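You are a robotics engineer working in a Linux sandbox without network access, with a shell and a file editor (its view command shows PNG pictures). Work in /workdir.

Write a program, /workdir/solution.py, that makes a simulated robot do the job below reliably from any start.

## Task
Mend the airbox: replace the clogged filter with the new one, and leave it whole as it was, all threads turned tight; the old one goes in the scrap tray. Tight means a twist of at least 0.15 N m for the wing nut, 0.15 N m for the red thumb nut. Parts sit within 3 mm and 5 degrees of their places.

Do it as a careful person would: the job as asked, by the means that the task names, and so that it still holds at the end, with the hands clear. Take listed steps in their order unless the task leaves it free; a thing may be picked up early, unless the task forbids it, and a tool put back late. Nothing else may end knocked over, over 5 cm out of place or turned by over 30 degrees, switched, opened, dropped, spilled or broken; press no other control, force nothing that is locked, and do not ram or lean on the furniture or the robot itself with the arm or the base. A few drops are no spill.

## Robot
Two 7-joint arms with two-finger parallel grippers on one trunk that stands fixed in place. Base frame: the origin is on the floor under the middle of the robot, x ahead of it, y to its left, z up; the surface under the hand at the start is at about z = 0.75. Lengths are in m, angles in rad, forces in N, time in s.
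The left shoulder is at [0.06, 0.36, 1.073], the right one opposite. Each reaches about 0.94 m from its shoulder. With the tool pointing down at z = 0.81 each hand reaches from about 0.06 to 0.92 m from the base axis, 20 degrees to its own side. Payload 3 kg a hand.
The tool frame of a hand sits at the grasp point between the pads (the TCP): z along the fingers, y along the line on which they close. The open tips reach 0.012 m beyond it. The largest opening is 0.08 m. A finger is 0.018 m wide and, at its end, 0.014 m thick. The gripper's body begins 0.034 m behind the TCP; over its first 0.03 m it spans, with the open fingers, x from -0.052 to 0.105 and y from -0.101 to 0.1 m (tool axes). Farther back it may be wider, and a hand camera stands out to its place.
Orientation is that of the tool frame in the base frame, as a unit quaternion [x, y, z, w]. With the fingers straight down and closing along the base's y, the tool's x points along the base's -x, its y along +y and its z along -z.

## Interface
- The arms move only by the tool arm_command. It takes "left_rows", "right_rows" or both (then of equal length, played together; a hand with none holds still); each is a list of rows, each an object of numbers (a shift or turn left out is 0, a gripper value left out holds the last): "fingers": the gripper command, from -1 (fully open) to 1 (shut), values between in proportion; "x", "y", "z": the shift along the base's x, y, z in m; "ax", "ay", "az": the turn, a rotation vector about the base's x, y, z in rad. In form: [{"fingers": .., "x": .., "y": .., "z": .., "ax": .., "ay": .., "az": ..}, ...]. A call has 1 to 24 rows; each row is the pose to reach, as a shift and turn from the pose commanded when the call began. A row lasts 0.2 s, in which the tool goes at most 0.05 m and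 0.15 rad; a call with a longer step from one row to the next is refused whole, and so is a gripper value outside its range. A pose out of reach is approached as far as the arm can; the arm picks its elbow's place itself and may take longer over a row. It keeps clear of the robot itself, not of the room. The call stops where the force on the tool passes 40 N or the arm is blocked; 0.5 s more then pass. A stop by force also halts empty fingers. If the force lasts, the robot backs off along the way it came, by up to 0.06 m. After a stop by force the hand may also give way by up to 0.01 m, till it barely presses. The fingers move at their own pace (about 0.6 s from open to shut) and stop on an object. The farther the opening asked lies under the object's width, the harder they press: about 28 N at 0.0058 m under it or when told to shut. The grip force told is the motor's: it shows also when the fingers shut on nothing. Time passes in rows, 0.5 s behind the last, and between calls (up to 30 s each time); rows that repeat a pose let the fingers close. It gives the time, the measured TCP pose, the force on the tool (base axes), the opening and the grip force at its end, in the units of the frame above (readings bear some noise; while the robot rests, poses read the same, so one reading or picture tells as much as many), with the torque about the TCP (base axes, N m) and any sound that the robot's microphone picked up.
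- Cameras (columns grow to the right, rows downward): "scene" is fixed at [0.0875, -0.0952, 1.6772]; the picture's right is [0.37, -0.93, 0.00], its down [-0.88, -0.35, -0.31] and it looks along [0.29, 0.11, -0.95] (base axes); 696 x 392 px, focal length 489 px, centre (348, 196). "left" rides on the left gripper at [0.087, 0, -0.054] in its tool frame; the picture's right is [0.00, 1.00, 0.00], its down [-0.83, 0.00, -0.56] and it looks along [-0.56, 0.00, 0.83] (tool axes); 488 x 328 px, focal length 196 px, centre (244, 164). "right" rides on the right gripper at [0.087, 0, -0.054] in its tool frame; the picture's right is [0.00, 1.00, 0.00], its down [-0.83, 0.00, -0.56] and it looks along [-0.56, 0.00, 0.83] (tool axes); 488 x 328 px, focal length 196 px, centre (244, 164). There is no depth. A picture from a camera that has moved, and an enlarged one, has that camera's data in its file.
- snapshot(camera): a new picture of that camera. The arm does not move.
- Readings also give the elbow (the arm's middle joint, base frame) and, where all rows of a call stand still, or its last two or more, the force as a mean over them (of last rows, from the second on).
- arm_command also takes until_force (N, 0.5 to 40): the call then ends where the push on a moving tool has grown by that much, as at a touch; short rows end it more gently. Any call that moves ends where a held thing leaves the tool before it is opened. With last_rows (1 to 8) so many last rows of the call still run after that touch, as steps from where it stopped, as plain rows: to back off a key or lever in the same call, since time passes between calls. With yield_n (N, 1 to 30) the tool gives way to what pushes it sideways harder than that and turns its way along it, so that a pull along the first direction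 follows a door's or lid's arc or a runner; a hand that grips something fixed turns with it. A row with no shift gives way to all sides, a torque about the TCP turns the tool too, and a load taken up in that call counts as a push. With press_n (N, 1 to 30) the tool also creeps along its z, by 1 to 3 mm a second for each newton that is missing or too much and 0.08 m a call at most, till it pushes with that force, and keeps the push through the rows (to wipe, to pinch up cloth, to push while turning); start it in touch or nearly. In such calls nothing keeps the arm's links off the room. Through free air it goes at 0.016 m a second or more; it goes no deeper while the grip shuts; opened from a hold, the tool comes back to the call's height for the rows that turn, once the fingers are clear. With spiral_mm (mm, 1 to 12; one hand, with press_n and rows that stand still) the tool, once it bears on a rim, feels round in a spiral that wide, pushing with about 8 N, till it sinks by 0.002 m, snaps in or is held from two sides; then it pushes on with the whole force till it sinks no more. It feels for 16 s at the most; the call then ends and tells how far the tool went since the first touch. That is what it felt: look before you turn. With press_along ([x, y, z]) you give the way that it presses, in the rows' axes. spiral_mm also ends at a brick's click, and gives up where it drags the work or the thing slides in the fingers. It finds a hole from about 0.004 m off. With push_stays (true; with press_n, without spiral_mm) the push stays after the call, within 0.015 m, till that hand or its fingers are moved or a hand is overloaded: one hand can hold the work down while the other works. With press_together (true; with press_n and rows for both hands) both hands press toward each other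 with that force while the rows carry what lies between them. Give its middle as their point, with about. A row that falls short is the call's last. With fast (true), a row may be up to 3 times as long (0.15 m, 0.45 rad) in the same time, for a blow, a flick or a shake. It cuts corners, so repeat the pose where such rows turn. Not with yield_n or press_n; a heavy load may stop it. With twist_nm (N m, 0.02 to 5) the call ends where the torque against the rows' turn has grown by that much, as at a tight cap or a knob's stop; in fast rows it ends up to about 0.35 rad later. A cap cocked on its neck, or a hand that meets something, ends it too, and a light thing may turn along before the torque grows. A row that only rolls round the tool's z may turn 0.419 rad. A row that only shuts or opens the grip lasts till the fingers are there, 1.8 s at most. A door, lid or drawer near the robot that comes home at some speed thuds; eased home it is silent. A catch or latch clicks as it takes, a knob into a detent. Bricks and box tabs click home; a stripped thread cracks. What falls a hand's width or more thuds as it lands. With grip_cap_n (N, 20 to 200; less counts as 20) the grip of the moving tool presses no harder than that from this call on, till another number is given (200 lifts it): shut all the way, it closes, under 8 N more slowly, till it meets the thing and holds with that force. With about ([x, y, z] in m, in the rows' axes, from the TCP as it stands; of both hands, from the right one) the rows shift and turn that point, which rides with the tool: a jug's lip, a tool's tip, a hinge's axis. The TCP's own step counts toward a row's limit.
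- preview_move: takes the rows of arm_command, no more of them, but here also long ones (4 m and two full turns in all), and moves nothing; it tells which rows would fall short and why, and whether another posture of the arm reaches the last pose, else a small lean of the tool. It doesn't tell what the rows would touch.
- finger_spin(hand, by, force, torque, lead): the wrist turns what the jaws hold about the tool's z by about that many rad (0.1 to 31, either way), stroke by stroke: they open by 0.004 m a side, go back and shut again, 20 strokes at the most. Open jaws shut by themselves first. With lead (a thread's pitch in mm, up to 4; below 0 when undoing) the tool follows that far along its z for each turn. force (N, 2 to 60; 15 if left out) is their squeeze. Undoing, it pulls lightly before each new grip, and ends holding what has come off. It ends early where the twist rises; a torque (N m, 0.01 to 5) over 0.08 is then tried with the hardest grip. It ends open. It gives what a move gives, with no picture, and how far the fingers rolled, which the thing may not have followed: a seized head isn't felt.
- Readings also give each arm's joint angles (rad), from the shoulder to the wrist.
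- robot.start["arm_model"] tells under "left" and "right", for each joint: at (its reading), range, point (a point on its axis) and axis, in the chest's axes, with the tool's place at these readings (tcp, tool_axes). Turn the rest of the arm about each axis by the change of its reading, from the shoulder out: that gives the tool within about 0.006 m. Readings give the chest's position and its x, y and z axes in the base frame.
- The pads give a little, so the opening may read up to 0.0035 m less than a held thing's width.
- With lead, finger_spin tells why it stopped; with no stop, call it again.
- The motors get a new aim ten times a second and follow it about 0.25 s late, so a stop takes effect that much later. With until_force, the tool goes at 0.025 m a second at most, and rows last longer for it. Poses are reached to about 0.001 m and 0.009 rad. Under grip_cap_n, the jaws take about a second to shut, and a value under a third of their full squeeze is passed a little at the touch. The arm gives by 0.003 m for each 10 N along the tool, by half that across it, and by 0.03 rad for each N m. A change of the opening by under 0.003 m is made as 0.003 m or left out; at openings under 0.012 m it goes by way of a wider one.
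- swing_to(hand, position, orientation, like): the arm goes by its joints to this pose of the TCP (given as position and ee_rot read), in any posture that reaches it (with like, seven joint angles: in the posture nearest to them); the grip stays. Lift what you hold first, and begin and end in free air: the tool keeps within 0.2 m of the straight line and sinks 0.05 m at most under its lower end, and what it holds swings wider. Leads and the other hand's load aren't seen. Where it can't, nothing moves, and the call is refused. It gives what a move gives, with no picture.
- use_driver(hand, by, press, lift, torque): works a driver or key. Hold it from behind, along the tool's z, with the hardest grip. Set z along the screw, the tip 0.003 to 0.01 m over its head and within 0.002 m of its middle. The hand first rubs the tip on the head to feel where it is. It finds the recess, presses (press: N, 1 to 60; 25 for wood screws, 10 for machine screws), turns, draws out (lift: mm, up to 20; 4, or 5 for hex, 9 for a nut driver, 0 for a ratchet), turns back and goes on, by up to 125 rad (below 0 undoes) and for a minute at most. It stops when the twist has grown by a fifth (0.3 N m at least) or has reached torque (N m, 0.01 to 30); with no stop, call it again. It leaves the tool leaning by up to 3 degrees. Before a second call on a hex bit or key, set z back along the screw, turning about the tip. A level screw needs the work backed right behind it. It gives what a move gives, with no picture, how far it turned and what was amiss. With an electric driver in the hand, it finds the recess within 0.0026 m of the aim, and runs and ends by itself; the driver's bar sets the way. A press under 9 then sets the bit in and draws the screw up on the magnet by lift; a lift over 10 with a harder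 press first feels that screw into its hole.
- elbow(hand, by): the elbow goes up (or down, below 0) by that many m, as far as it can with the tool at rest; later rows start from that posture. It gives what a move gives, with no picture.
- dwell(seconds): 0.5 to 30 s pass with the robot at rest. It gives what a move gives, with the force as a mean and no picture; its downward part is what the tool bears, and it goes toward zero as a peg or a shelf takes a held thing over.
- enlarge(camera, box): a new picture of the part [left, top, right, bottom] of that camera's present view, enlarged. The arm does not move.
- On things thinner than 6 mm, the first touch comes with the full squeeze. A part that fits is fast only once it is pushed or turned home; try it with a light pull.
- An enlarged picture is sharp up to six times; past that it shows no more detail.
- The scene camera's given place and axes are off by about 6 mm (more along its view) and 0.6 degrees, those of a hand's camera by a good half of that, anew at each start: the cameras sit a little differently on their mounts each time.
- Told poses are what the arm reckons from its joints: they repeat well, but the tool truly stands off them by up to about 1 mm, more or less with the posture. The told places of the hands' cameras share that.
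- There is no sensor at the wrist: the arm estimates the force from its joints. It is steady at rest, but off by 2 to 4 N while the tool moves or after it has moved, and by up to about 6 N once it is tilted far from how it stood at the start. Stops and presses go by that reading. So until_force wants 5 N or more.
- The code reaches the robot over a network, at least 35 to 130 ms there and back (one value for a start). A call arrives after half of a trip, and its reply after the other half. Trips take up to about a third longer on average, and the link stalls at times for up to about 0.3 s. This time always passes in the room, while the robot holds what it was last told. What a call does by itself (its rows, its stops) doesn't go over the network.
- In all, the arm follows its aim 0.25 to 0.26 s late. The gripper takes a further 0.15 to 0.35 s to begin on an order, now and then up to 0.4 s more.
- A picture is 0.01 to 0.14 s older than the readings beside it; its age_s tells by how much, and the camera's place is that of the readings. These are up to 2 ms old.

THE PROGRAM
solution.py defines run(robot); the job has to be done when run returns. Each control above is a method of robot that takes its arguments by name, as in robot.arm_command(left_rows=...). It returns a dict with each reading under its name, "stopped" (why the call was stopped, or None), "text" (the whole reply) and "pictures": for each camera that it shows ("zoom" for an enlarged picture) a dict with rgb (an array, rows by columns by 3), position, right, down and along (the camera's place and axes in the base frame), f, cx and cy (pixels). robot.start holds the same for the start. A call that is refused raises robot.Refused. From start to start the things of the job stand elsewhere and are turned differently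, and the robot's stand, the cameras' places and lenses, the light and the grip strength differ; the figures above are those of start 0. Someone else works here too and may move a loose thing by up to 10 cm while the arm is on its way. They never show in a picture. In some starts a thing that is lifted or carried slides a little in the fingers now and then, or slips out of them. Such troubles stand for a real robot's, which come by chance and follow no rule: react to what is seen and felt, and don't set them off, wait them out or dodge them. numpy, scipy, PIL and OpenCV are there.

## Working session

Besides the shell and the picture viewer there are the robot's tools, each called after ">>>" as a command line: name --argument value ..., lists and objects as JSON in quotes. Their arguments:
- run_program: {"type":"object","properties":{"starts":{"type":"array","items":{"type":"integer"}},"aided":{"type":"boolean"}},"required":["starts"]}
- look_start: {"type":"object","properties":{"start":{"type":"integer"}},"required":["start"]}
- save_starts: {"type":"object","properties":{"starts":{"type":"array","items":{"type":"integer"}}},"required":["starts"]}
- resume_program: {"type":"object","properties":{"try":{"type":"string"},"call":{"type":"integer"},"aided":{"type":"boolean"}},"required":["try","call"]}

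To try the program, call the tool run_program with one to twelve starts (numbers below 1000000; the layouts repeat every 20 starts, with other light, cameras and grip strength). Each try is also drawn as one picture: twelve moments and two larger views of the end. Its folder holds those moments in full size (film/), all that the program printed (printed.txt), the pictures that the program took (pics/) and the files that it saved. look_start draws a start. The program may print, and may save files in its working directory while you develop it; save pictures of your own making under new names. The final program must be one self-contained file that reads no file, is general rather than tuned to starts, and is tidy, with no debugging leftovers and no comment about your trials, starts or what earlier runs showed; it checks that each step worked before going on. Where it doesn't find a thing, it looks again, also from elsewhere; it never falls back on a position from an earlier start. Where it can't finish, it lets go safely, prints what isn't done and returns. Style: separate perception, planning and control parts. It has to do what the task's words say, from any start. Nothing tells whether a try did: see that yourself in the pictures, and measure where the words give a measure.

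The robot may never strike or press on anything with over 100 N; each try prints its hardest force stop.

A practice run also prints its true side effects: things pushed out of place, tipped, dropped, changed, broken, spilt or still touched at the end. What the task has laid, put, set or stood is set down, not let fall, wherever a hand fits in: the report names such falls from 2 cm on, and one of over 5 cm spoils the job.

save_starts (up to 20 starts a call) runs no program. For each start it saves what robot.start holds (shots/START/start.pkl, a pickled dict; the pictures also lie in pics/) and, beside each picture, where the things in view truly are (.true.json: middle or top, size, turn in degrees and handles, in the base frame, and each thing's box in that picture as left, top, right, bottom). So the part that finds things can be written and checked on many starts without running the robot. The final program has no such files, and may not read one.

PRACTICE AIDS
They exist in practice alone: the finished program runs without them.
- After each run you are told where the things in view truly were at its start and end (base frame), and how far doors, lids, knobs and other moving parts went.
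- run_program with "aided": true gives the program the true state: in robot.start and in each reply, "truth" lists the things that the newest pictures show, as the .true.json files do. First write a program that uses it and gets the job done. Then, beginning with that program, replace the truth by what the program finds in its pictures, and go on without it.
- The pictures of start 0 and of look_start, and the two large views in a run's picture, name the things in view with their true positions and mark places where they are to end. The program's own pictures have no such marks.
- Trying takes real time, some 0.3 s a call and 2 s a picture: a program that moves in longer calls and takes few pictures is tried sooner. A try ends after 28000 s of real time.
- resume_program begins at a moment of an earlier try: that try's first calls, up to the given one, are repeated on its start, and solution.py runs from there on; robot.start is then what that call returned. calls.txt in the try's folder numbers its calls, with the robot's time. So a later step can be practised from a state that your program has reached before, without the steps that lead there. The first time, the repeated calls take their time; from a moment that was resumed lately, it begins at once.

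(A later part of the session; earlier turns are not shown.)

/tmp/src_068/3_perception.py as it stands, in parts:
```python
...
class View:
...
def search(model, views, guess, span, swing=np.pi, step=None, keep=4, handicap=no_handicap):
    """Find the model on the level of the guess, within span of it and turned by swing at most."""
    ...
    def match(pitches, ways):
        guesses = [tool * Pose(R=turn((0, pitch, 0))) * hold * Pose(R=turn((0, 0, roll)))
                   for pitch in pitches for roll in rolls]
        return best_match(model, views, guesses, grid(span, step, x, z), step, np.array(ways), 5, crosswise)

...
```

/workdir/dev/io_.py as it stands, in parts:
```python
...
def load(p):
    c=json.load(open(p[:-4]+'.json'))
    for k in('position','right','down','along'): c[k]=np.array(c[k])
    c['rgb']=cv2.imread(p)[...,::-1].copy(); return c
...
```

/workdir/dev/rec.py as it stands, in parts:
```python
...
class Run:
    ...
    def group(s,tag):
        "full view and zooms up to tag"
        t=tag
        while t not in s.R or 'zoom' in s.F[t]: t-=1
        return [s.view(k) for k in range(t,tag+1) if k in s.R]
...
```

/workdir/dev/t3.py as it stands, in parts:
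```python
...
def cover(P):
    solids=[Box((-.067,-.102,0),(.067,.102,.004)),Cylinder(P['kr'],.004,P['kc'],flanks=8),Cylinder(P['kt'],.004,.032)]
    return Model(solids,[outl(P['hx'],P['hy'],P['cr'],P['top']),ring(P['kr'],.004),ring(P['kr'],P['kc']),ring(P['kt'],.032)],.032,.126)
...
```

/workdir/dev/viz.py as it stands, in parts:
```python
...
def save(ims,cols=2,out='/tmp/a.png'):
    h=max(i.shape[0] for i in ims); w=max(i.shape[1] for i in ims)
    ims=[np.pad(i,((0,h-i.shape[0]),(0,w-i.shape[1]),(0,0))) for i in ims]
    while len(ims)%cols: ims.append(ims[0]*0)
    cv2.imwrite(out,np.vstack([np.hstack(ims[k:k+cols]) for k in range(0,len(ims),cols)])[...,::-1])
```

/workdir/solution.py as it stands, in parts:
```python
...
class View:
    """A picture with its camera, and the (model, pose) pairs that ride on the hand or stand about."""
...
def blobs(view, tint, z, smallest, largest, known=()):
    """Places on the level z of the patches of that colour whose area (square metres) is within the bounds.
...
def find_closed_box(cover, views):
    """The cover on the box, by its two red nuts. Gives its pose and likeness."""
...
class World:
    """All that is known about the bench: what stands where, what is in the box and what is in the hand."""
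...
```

```bash
cd /workdir && sed -n 420,480p src/3_perception.py; cat dev/rec.py | head -60; cat dev/st.py | head -40; cat dev/spy.py
```

```text
    for view in reverse:
        view.pose = view.told * error
    error, pose = slid((search(model, reverse, pose, 0.028, 0.03, 0.001)[0].p - pose.p) / 2)
    views = ahead + reverse + others
    error, pose = fit_mount(views, model, pose, error)
    return error, pose, min(float(likeness(model, pose, [view])[0]) for view in views)


class Camera:
    """A hand camera, with what has been learnt about its place on the mount."""

    def __init__(self, robot, name):
        self.robot, self.name, self.error = robot, name, Pose()

    def view(self, riders, others):
        return View(self.robot.snapshot(camera=self.name)["pictures"][self.name], self.error, riders, others)

    def close_up(self, view, point, radius):
        """An enlarged picture of the ball of that radius, while the hand still stands as for the view."""
        half = view.size / view.size[1] * np.clip(radius * view.scale(point), view.size[1] / 12, view.size[1] / 2)
        middle = np.clip(view.project(point) + 0.5, half, view.size - half)
        box = np.rint(np.r_[middle - half, middle + half]).astype(int).tolist()
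        picture = self.robot.enlarge(camera=self.name, box=box)["pictures"]["zoom"]
        return View(picture, self.error, view.riders, view.blockers[len(view.riders):])


from bundle import *; import pickle,re
W=World(); THINGS={t.name:t for t in W.parts+[W.housing,W.tray,W.leaflet]}
class Run:
    def __init__(s,d):
        s.d=d if d.startswith('runs') else glob.glob('runs/'+d)[0]; s.R={r['tag']:r for r in pickle.load(open(s.d+'/views.pkl','rb'))}; s.log=open(s.d+'/log.txt').read().splitlines()
        fs=sorted([f for f in glob.glob(s.d+'/pics/*.png') if '/000_' not in f],key=lambda f:int(f.split('/')[-1].split('_')[0])); s.F={}; k=0
        for t,r in sorted(s.R.items()):
            p=(Pose(*r['riders'][0][1:])*MOUNT).p
            while np.linalg.norm(np.array(json.load(open(fs[k][:-4]+'.json'))['position'])-p)>0.003: k+=1
            s.F[t]=fs[k]; k+=1
    def view(s,tag):
        r=s.R[tag]; f=s.F[tag]
        un=lambda L:[(fingers_model(r['opening']) if n=='fingers' else THINGS[n].model,Pose(p,R)) for n,p,R in L]
        v=View(load(f),Pose(*r['err']),un(r['riders']),un(r['others'])); v.tool=v.riders[0][1]; v.rec=r; v.zoom='zoom' in f; v.tag=tag; return v
    def group(s,tag):
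        "full view and zooms up to tag"
        t=tag
        while t not in s.R or 'zoom' in s.F[t]: t-=1
        return [s.view(k) for k in range(t,tag+1) if k in s.R]
    def notes(s,what,name):
        return [int(l.split()[1][1:]) for l in s.log if l.startswith(what+' ') and name in l]
def truth_pose(v,thing,near):
    key={'cover':'cover','housing':'filter housing'}.get(thing.name,'thumb' if 'thumb' in thing.name else thing.name)
    t=min([t for t in v.rec['truth'] if key in t['name'] and 'centre' in t],key=lambda t:np.linalg.norm(np.array(t['centre'])[:2]-near[:2]))
    p=Pose.level(*t['centre'],np.radians(t['yaw']+90)); h=.09 if thing.name=='housing' else thing.model.height
    return p*Pose((-0.014*(thing.name=='housing'),0,-h/2))
import sys,pickle,time,glob
exec(''.join(open(f).read() for f in sorted(glob.glob('/workdir/src/[1-9]_*.py'))))
np.set_printoptions(precision=3, suppress=True, linewidth=200)
def state(run,k=None):
    S=pickle.load(open(f'runs/{run}/states.pkl','rb')); st=S[max(S) if k is None else k]; w=World()
    T={t.name:t for t in w.parts+[w.housing,w.tray,w.leaflet]}; un=lambda p:p and Pose(*p)
    for n,p in st['things'].items(): T[n].pose=un(p)
    w.corner,w.inside=un(st['corner']),[T[n] for n in st['inside']]; return w


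# ---- dev only ----
import pickle, traceback, time
np.set_printoptions(precision=2, suppress=True, linewidth=200)
class Spy:
    def __init__(s, robot):
        s.r = robot; s.start = robot.start; s.Refused = robot.Refused; s.n = 0; s.truth = robot.start.get('truth') or []; s.f = open('log.txt', 'w'); s.t = 0; s.T = {}
    def log(s, *a): print(*a, file=s.f, flush=True)
    def __getattr__(s, name):
        def call(**kw):
            s.n += 1
            r = getattr(s.r, name)(**kw)
            for p in (r.get('pictures') or {}).values(): p['tag'] = s.n
            if 'truth' in r and name == 'snapshot':
                s.truth = r['truth']; stale(s)
                for t in s.truth:
                    if 'centre' in t and any(k in t['name'] for k in ('tray', 'leaflet', 'filter housing')):
                        o = s.T.get(t['name'])
                        if o and np.abs(np.subtract(o['centre'], t['centre'])).max() > 0.008: s.log('   MOVED', s.n, t['name'], o['centre'], o['yaw'], t['centre'], t['yaw'])
                        s.T[t['name']] = t
            if 'right_position' in r:
                s.t = r['t']; o = {k: v for k, v in kw.items() if not k.endswith('rows')}
                g = lambda k: r[('left_' if 'left_rows' in kw or kw.get('hand') == 'left' else 'right_') + k]
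                s.log(f"  c{s.n} t{r['t']:.0f} n{len(kw.get('right_rows', []))} {o or ''} p{g('position')} y{Pose(R=Rotation.from_quat(g('ee_rot')).as_matrix()).yaw:.2f} F{g('contact_force')} Mz{g('moment')[2]} w{g('grip_width')} g{g('grip_force')} q{g('joint angles')[1]:.1f},{g('joint angles')[2]:.1f}", short(r['stopped']), r.get('heard') or '')
            return r
        return call
STALE = set(); LOST = [None]
def stale(s):
    w = JOB.world
    for th in w.parts + [w.tray, w.housing]:
        if th.pose is None: continue
        t = truth_of(th, th.pose.p)
        if t and ('thumb' not in th.name or sum('thumb' in x['name'] for x in s.truth) == 2):
            d = np.linalg.norm(np.array(t['centre'][:2]) - th.pose.p[:2]); key = (th.name, round(t['centre'][0], 2), round(t['centre'][1], 2))
            if d > 0.022 and not (th.pose.p[2] == BENCH and th is LOST[0]) and key not in STALE: STALE.add(key); s.log(f'STALE c{s.n}', th.name, th.pose.p[:2], '->', t['centre'], t['yaw'], t['tilt'])
STATES = {}
def checkpoint(k):
    w = JOB.world; pk = lambda p: p and (p.p.tolist(), p.R.tolist())
    STATES[k] = dict(n=SPY.n, t=SPY.t, things={t.name: pk(t.pose) for t in w.parts + [w.housing, w.tray, w.leaflet]}, corner=pk(w.corner), inside=[p.name for p in w.inside],
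                     error=pk(JOB.camera.error), aim=pk(JOB.arm.aim), aim_yaw=float(JOB.arm.aim_yaw))
    pickle.dump(STATES, open('states.pkl', 'wb'))
def restore(st):
    w = JOB.world; T = {t.name: t for t in w.parts + [w.housing, w.tray, w.leaflet]}; un = lambda p: p and Pose(*p)
    for n, p in st['things'].items(): T[n].pose = un(p)
    w.corner, w.inside, JOB.camera.error, JOB.arm.aim, JOB.arm.aim_yaw = un(st['corner']), [T[n] for n in st['inside']], un(st['error']), un(st['aim']), st['aim_yaw']
def short(t):
    import re
    return 'STOP ' + re.sub(r'stopped in |\(right hand\)|the | on tool', '', t)[:60] if t else ''
SPY = None; REC = []
KEY = {'cover': 'cover', 'housing': 'filter housing', 'scrap tray': 'scrap tray'}
def truth_of(thing, near):
    key = KEY.get(thing.name, 'thumb' if 'thumb' in thing.name else thing.name)
    c = [t for t in SPY.truth if key in t['name'] and 'centre' in t]
    return min(c, key=lambda t: np.linalg.norm(np.array(t['centre'])[:2] - near[:2]), default=None)
def note(what, *a, peek=False):
    out = []; thing = None
    if what == 'STEP': checkpoint(a[0])
    if what == "SLIPPED": LOST[0] = a[0]
    if what == "grip": LOST[0] = None
    for x in a:
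        if isinstance(x, Thing): thing = x; out.append(x.name)
        elif isinstance(x, Pose) and thing is not None and x is a[1]:
            t = truth_of(thing, x.p); mid = x.apply((0.014 * (thing.name == "housing"), 0, (thing.model.height if thing.name != "housing" else .09) / 2))
            out.append(f"at{np.round(x.p, 4).tolist()} yaw{np.degrees(x.yaw):.1f}" + (f" err{(mid - t['centre']) * 1000} tyaw{t['yaw'] + 90} tilt{t['tilt']}" if t else ''))
        elif isinstance(x, Pose): out.append(f"p{x.p * 1000} r{np.degrees(turn_vector(x.R @ DOWN))}")
        elif isinstance(x, float): out.append(f"{x:.4f}")
        else: out.append(str(x))
    if peek and SPY.start.get('truth') is not None:
        SPY.snapshot(camera='right'); t = truth_of(thing, JOB.arm.pose.p); h = truth_of(JOB.world.housing, JOB.arm.pose.p)
        out.append(f"T{t and (t['centre'], t['yaw'], t['tilt'])} H{h and (h['centre'][:2], h['yaw'])}")
    SPY.log(f"{what} c{SPY.n}", *out)
_vi = View.__init__
def _view_init(self, picture, *a, **k):
    _vi(self, picture, *a, **k)
    if 'tag' in picture:
        names = {id(t.model): t.name for t in JOB.world.parts + [JOB.world.housing, JOB.world.tray, JOB.world.leaflet]}
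        pk = lambda L: [(names.get(id(m), 'fingers'), p.p, p.R) for m, p in L]
        REC.append(dict(tag=picture['tag'], err=(JOB.camera.error.p, JOB.camera.error.R), opening=JOB.arm.opening, riders=pk(self.riders), others=pk(self.blockers[len(self.riders):]), truth=SPY.truth))
View.__init__ = _view_init
_ji = Job.__init__
def _job_init(self, robot):
    global JOB
    JOB = self; _ji(self, robot); self.arm, self.camera = self.handler.arm, self.handler.eyes.camera
Job.__init__ = _job_init
_run = run
def run(robot):
    global SPY
    SPY = Spy(robot); t0 = time.process_time()
    try: _run(SPY)
    except Exception:
        SPY.log(traceback.format_exc()); print(traceback.format_exc()[-300:])
    pickle.dump(REC, open('views.pkl', 'wb')); print(f'cpu {time.process_time() - t0:.0f}')
```

```bash
cd /workdir && cat > /tmp/s181.py <<'E'
import sys, json, glob
sys.path.insert(0,'/workdir')
import numpy as np
from PIL import Image
import solution as S
def pic(f):
    d=json.load(open(f.replace('.png','.json'))); d['rgb']=np.array(Image.open(f).convert('RGB')); return d
fs=sorted(glob.glob('runs/069_start181/pics/*_right.png'))[1:]
print(json.load(open(fs[0].replace('.png','.json'))))
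w=S.World()
for f in fs:
    v=S.View(pic(f))
    nuts=S.blobs(v,'red',S.BENCH+S.RIM+0.018,0.0002,0.0012)[:8]
    print(f[-13:], np.round(nuts,3).tolist(), S.find_closed_box(w.cover.model,[v])[1])
ims=[np.array(Image.open(f).convert('RGB')) for f in fs[:6]]
Image.fromarray(np.vstack([np.hstack(ims[:3]),np.hstack(ims[3:6])])).save('/tmp/a.png')
E
python3 /tmp/s181.py
```

```text
{'position': [0.3524, -0.1995, 1.1767], 'right': [0.0012, 1.0, 0.0008], 'down': [0.9548, -0.0014, 0.2974], 'along': [0.2974, 0.0004, -0.9548], 'f': 195.5, 'cx': 244.0, 'cy': 164.0, 'age_s': 0.118}
006_right.png [[0.641, 0.088, 0.838]] 0.0
008_right.png [[0.644, 0.066, 0.838], [0.857, 0.616, 0.838]] 0.0
012_right.png [[0.638, 0.087, 0.838], [0.388, 0.006, 0.838], [0.581, 0.281, 0.838]] 0.0
014_right.png [[0.643, 0.066, 0.838]] 0.0
016_right.png [[0.643, 0.076, 0.838]] 0.0
019_right.png [[0.641, 0.057, 0.838]] 0.0
021_right.png [[0.638, 0.084, 0.838]] 0.0
025_right.png [[0.642, 0.088, 0.838]] 0.0
027_right.png [[0.643, 0.066, 0.838]] 0.0
029_right.png [[0.642, 0.075, 0.838]] 0.0
032_right.png [[0.641, 0.058, 0.838]] 0.0
034_right.png [[0.64, 0.084, 0.838]] 0.0
```

View /tmp/a.png

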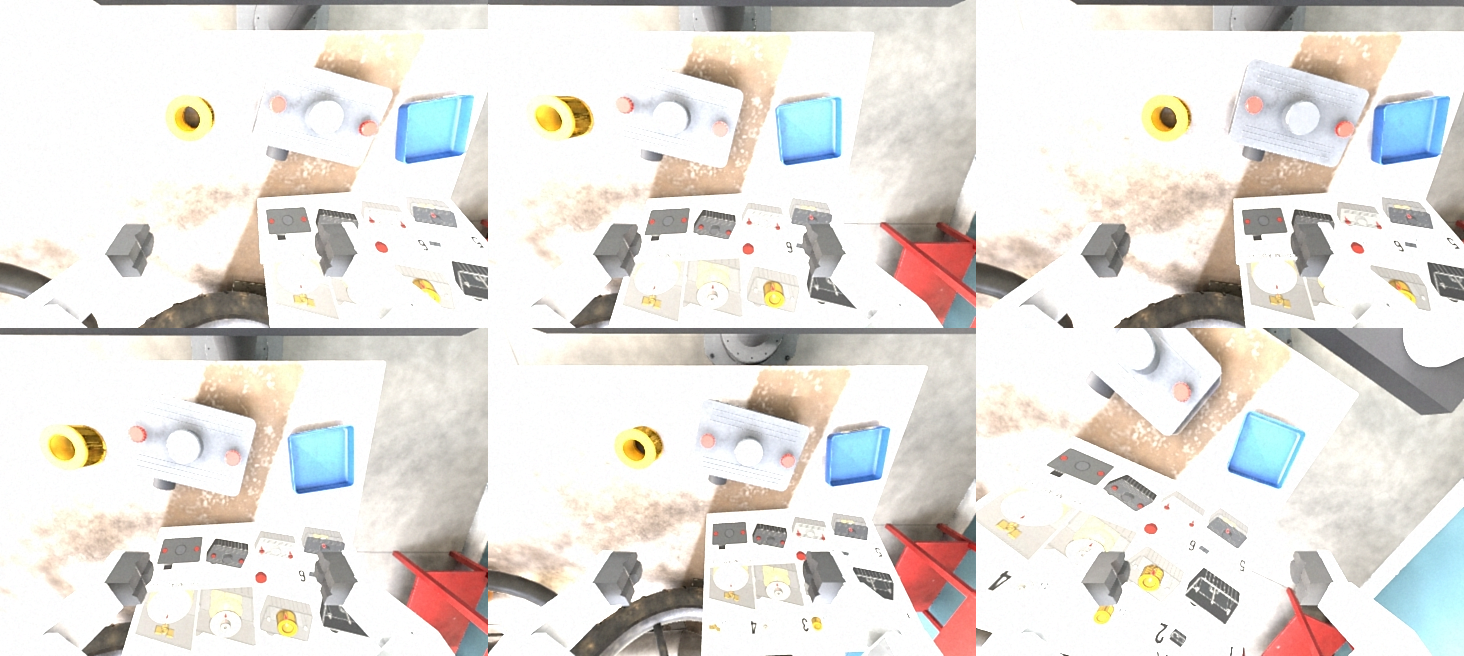

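```bash
cd /workdir && cat > /tmp/expo.py <<'E'
import glob, numpy as np, re
from PIL import Image
rows={}
for d in sorted(glob.glob('runs/*_start*')):
    s=int(d.split('start')[1].split('_')[0]) if re.match(r'\d+',d.split('start')[1]) else None
    fs=sorted(glob.glob(d+'/pics/*_right.png'),key=lambda f:int(f.split('/')[-1].split('_')[0]))
    if len(fs)<3 or s in rows: continue
    if int(fs[1].split('/')[-1].split('_')[0])>10: continue
    a=[np.array(Image.open(f).convert('RGB')) for f in fs[:3]]
    rows[s]=(d,[float(np.median(x.mean(2))) for x in a],[float((x.min(2)>245).mean()) for x in a], [float(x.mean()) for x in a])
print(len(rows))
for s,(d,m,c,mean) in sorted(rows.items(),key=lambda r:-r[1][1][1])[:14]+sorted(rows.items(),key=lambda r:r[1][1][1])[:6]: print(s,d,np.round(m),np.round(c,2),np.round(mean))
print(np.percentile([r[1][1] for r in rows.values()],[0,5,25,50,75,95,100]))
print(np.percentile([r[1][0] for r in rows.values()],[0,5,25,50,75,95,100]))
fs=['runs/069_start181/pics/000_%s.png'%c for c in ('right','left','scene')]
ims=[np.array(Image.open(f).convert('RGB').resize((488,328))) for f in fs]
Image.fromarray(np.hstack(ims)).save('/tmp/a.png')
E
python3 /tmp/expo.py
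```

```text
199
181 runs/069_start181 [253. 254. 251.] [0.63 0.67 0.51] [226. 234. 226.]
72 runs/029_start72 [151. 123. 119.] [0.02 0.   0.  ] [154. 129. 128.]
9067 runs/042_start9067 [123. 120.  98.] [0. 0. 0.] [124. 126. 107.]
23 runs/017_start23 [106. 113.  91.] [0. 0. 0.] [108. 117.  98.]
169 runs/065_start169 [ 92. 112.  99.] [0. 0. 0.] [ 95. 115. 107.]
131 runs/054_start131 [106. 112. 101.] [0. 0. 0.] [113. 119. 109.]
140 runs/062_start140 [ 94. 109.  88.] [0. 0. 0.] [ 96. 116.  99.]
80 runs/030_start80 [ 99. 108.  90.] [0. 0. 0.] [100. 114.  97.]
148 runs/062_start148 [130. 107. 115.] [0.   0.   0.02] [128. 115. 125.]
101 runs/040_start101 [107. 107.  92.] [0. 0. 0.] [107. 110. 101.]
100 runs/040_start100 [109. 106.  94.] [0. 0. 0.] [108. 108. 104.]
110 runs/040_start110 [ 93. 106.  75.] [0. 0. 0.] [ 98. 107.  81.]
106 runs/040_start106 [ 91. 105.  86.] [0. 0. 0.] [ 96. 104.  97.]
141 runs/062_start141 [118. 105. 106.] [0. 0. 0.] [118. 109. 117.]
178 runs/069_start178 [57. 54. 50.] [0. 0. 0.] [58. 58. 56.]
68 runs/029_start68 [78. 60. 67.] [0. 0. 0.] [80. 64. 69.]
5 runs/011_start5 [70. 63. 59.] [0. 0. 0.] [72. 69. 66.]
67 runs/029_start67 [64. 63. 59.] [0. 0. 0.] [64. 66. 64.]
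75 runs/029_start75 [75. 66. 73.] [0. 0. 0.] [77. 71. 74.]
59 runs/028_start59 [77. 67. 67.] [0. 0. 0.] [78. 70. 70.]
[ 54.33333333  68.33333333  77.5         84.33333333  92.08333333
 105.76666667 253.66666667]
[ 56.66666667  74.66666667  82.16666667  87.66666667  94.5
 107.03333333 253.33333333]
```

View /tmp/a.png

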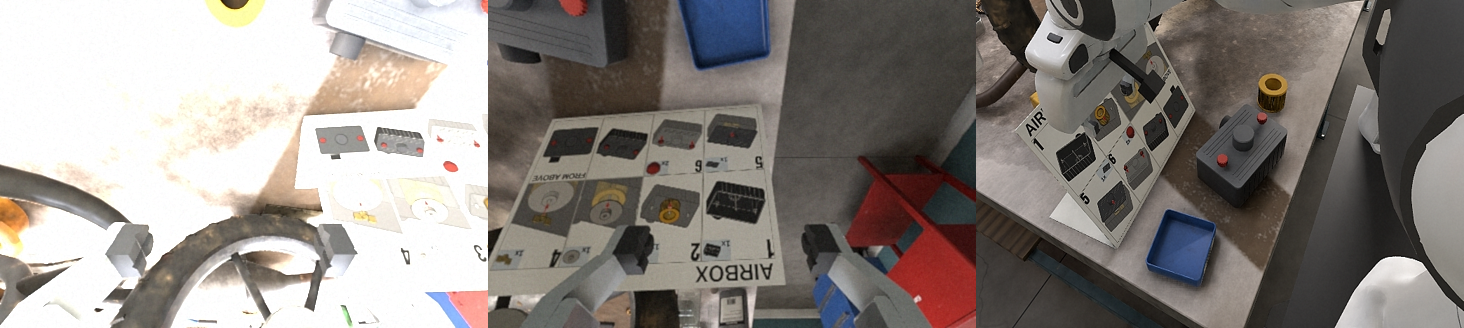

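```bash
cd /workdir && ls shots | wc -l && cat > /tmp/expo2.py <<'E'
import glob, numpy as np, re, sys
from PIL import Image
rows={}
for d in sorted(glob.glob('runs/*_start*'))+sorted(glob.glob('shots/*')):
    m=re.search(r'(?:start|shots/)(\d+)$',d)
    if not m: continue
    s=int(m.group(1))
    if s in rows: continue
    fs=[glob.glob(d+'/pics/000_%s.png'%c) for c in ('right','left','scene')]
    if not all(fs): continue
    a=[np.array(Image.open(f[0]).convert('RGB')) for f in fs]
    rows[s]=[float(np.median(x.mean(2))) for x in a]
print(len(rows))
A=np.array(list(rows.values())); K=list(rows)
for c in range(3):
    o=np.argsort(-A[:,c]); print('rls'[c],[(K[i],int(A[i,c])) for i in o[:8]],[(K[i],int(A[i,c])) for i in o[-4:]], np.median(A[:,c]))
E
python3 /tmp/expo2.py; ls shots/0 shots/0/pics; grep -n "left_joint\|right_joint\|right_position" -r runs/069_start181/*.txt | head
```

```text
20
199
r [(181, 253), (72, 151), (148, 130), (9067, 123), (141, 117), (115, 117), (132, 109), (100, 108)] [(58, 68), (33, 64), (67, 64), (178, 56)] 87.66666666666667
l [(158, 127), (139, 110), (156, 101), (15, 100), (128, 98), (3061, 98), (14, 97), (170, 96)] [(163, 64), (31, 63), (93, 63), (95, 59)] 77.66666666666667
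s [(125, 132), (170, 118), (120, 118), (71, 114), (1, 114), (91, 113), (43, 113), (38, 112)] [(8046, 57), (44, 55), (2, 54), (10, 38)] 79.33333333333333
shots/0:
pics
start.pkl

shots/0/pics:
000_left.json
000_left.png
000_left.true.json
000_right.json
000_right.png
000_right.true.json
000_scene.json
000_scene.png
000_scene.true.json
```

>>> save_starts --starts '[181,201,221,241,261,281,301,321,341,361,381,401,421,441,461,481,501,521,541,561]'

```text
shots/181: start.pkl, pics/000_scene.true.json, pics/000_right.true.json, pics/000_left.true.json
shots/201: start.pkl, pics/000_scene.true.json, pics/000_right.true.json, pics/000_left.true.json
shots/221: start.pkl, pics/000_scene.true.json, pics/000_right.true.json, pics/000_left.true.json
shots/241: start.pkl, pics/000_scene.true.json, pics/000_right.true.json, pics/000_left.true.json
shots/261: start.pkl, pics/000_scene.true.json, pics/000_right.true.json, pics/000_left.true.json
shots/281: start.pkl, pics/000_scene.true.json, pics/000_right.true.json, pics/000_left.true.json
shots/301: start.pkl, pics/000_scene.true.json, pics/000_right.true.json, pics/000_left.true.json
shots/321: start.pkl, pics/000_scene.true.json, pics/000_right.true.json, pics/000_left.true.json
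shots/341: start.pkl, pics/000_scene.true.json, pics/000_right.true.json, pics/000_left.true.json
shots/361: start.pkl, pics/000_scene.true.json, pics/000_right.true.json, pics/000_left.true.json
shots/381: start.pkl, pics/000_scene.true.json, pics/000_right.true.json, pics/000_left.true.json
shots/401: start.pkl, pics/000_scene.true.json, pics/000_right.true.json, pics/000_left.true.json
shots/421: start.pkl, pics/000_scene.true.json, pics/000_right.true.json, pics/000_left.true.json
shots/441: start.pkl, pics/000_scene.true.json, pics/000_right.true.json, pics/000_left.true.json
shots/461: start.pkl, pics/000_scene.true.json, pics/000_right.true.json, pics/000_left.true.json
shots/481: start.pkl, pics/000_scene.true.json, pics/000_right.true.json, pics/000_left.true.json
shots/501: start.pkl, pics/000_scene.true.json, pics/000_right.true.json, pics/000_left.true.json
shots/521: start.pkl, pics/000_scene.true.json, pics/000_right.true.json, pics/000_left.true.json
shots/541: start.pkl, pics/000_scene.true.json, pics/000_right.true.json, pics/000_left.true.json
shots/561: start.pkl, pics/000_scene.true.json, pics/000_right.true.json, pics/000_left.true.json
```

```bash
cd /workdir && python3 - <<'E'
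import glob, numpy as np, pickle
from PIL import Image
for s in [1,181]+list(range(201,562,20)):
    a=[np.array(Image.open(f'shots/{s}/pics/000_{c}.png').convert('RGB')) for c in ('right','left','scene')]
    st=pickle.load(open(f'shots/{s}/start.pkl','rb'))
    print(s,[int(np.median(x.mean(2))) for x in a], st['right_position'])
E
```

```text
1 [79, 74, 114] [0.5521, -0.2342, 1.0915]
181 [253, 78, 78] [0.5115, -0.2895, 1.0856]
201 [90, 70, 60] [0.5202, -0.3452, 1.0181]
221 [93, 79, 64] [0.5094, -0.2874, 1.067]
241 [86, 74, 63] [0.5394, -0.2603, 1.1007]
261 [73, 73, 66] [0.4875, -0.266, 1.0826]
281 [97, 86, 55] [0.5021, -0.269, 1.0984]
301 [94, 89, 92] [0.473, -0.229, 1.0198]
321 [108, 100, 87] [0.5741, -0.3647, 1.084]
341 [93, 77, 61] [0.5159, -0.3167, 1.0795]
361 [83, 67, 78] [0.4956, -0.2887, 1.0467]
381 [104, 76, 57] [0.509, -0.2856, 1.0796]
401 [90, 71, 97] [0.5971, -0.3494, 1.0807]
421 [94, 79, 67] [0.5363, -0.3413, 1.1233]
441 [91, 76, 62] [0.5682, -0.2383, 1.0435]
461 [108, 81, 98] [0.541, -0.2381, 1.1141]
481 [82, 74, 68] [0.5352, -0.3254, 1.107]
501 [99, 82, 77] [0.5185, -0.2385, 1.0704]
521 [73, 67, 60] [0.524, -0.2366, 1.0778]
541 [102, 94, 70] [0.4528, -0.2841, 1.0839]
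561 [98, 97, 93] [0.5923, -0.304, 1.0606]
```

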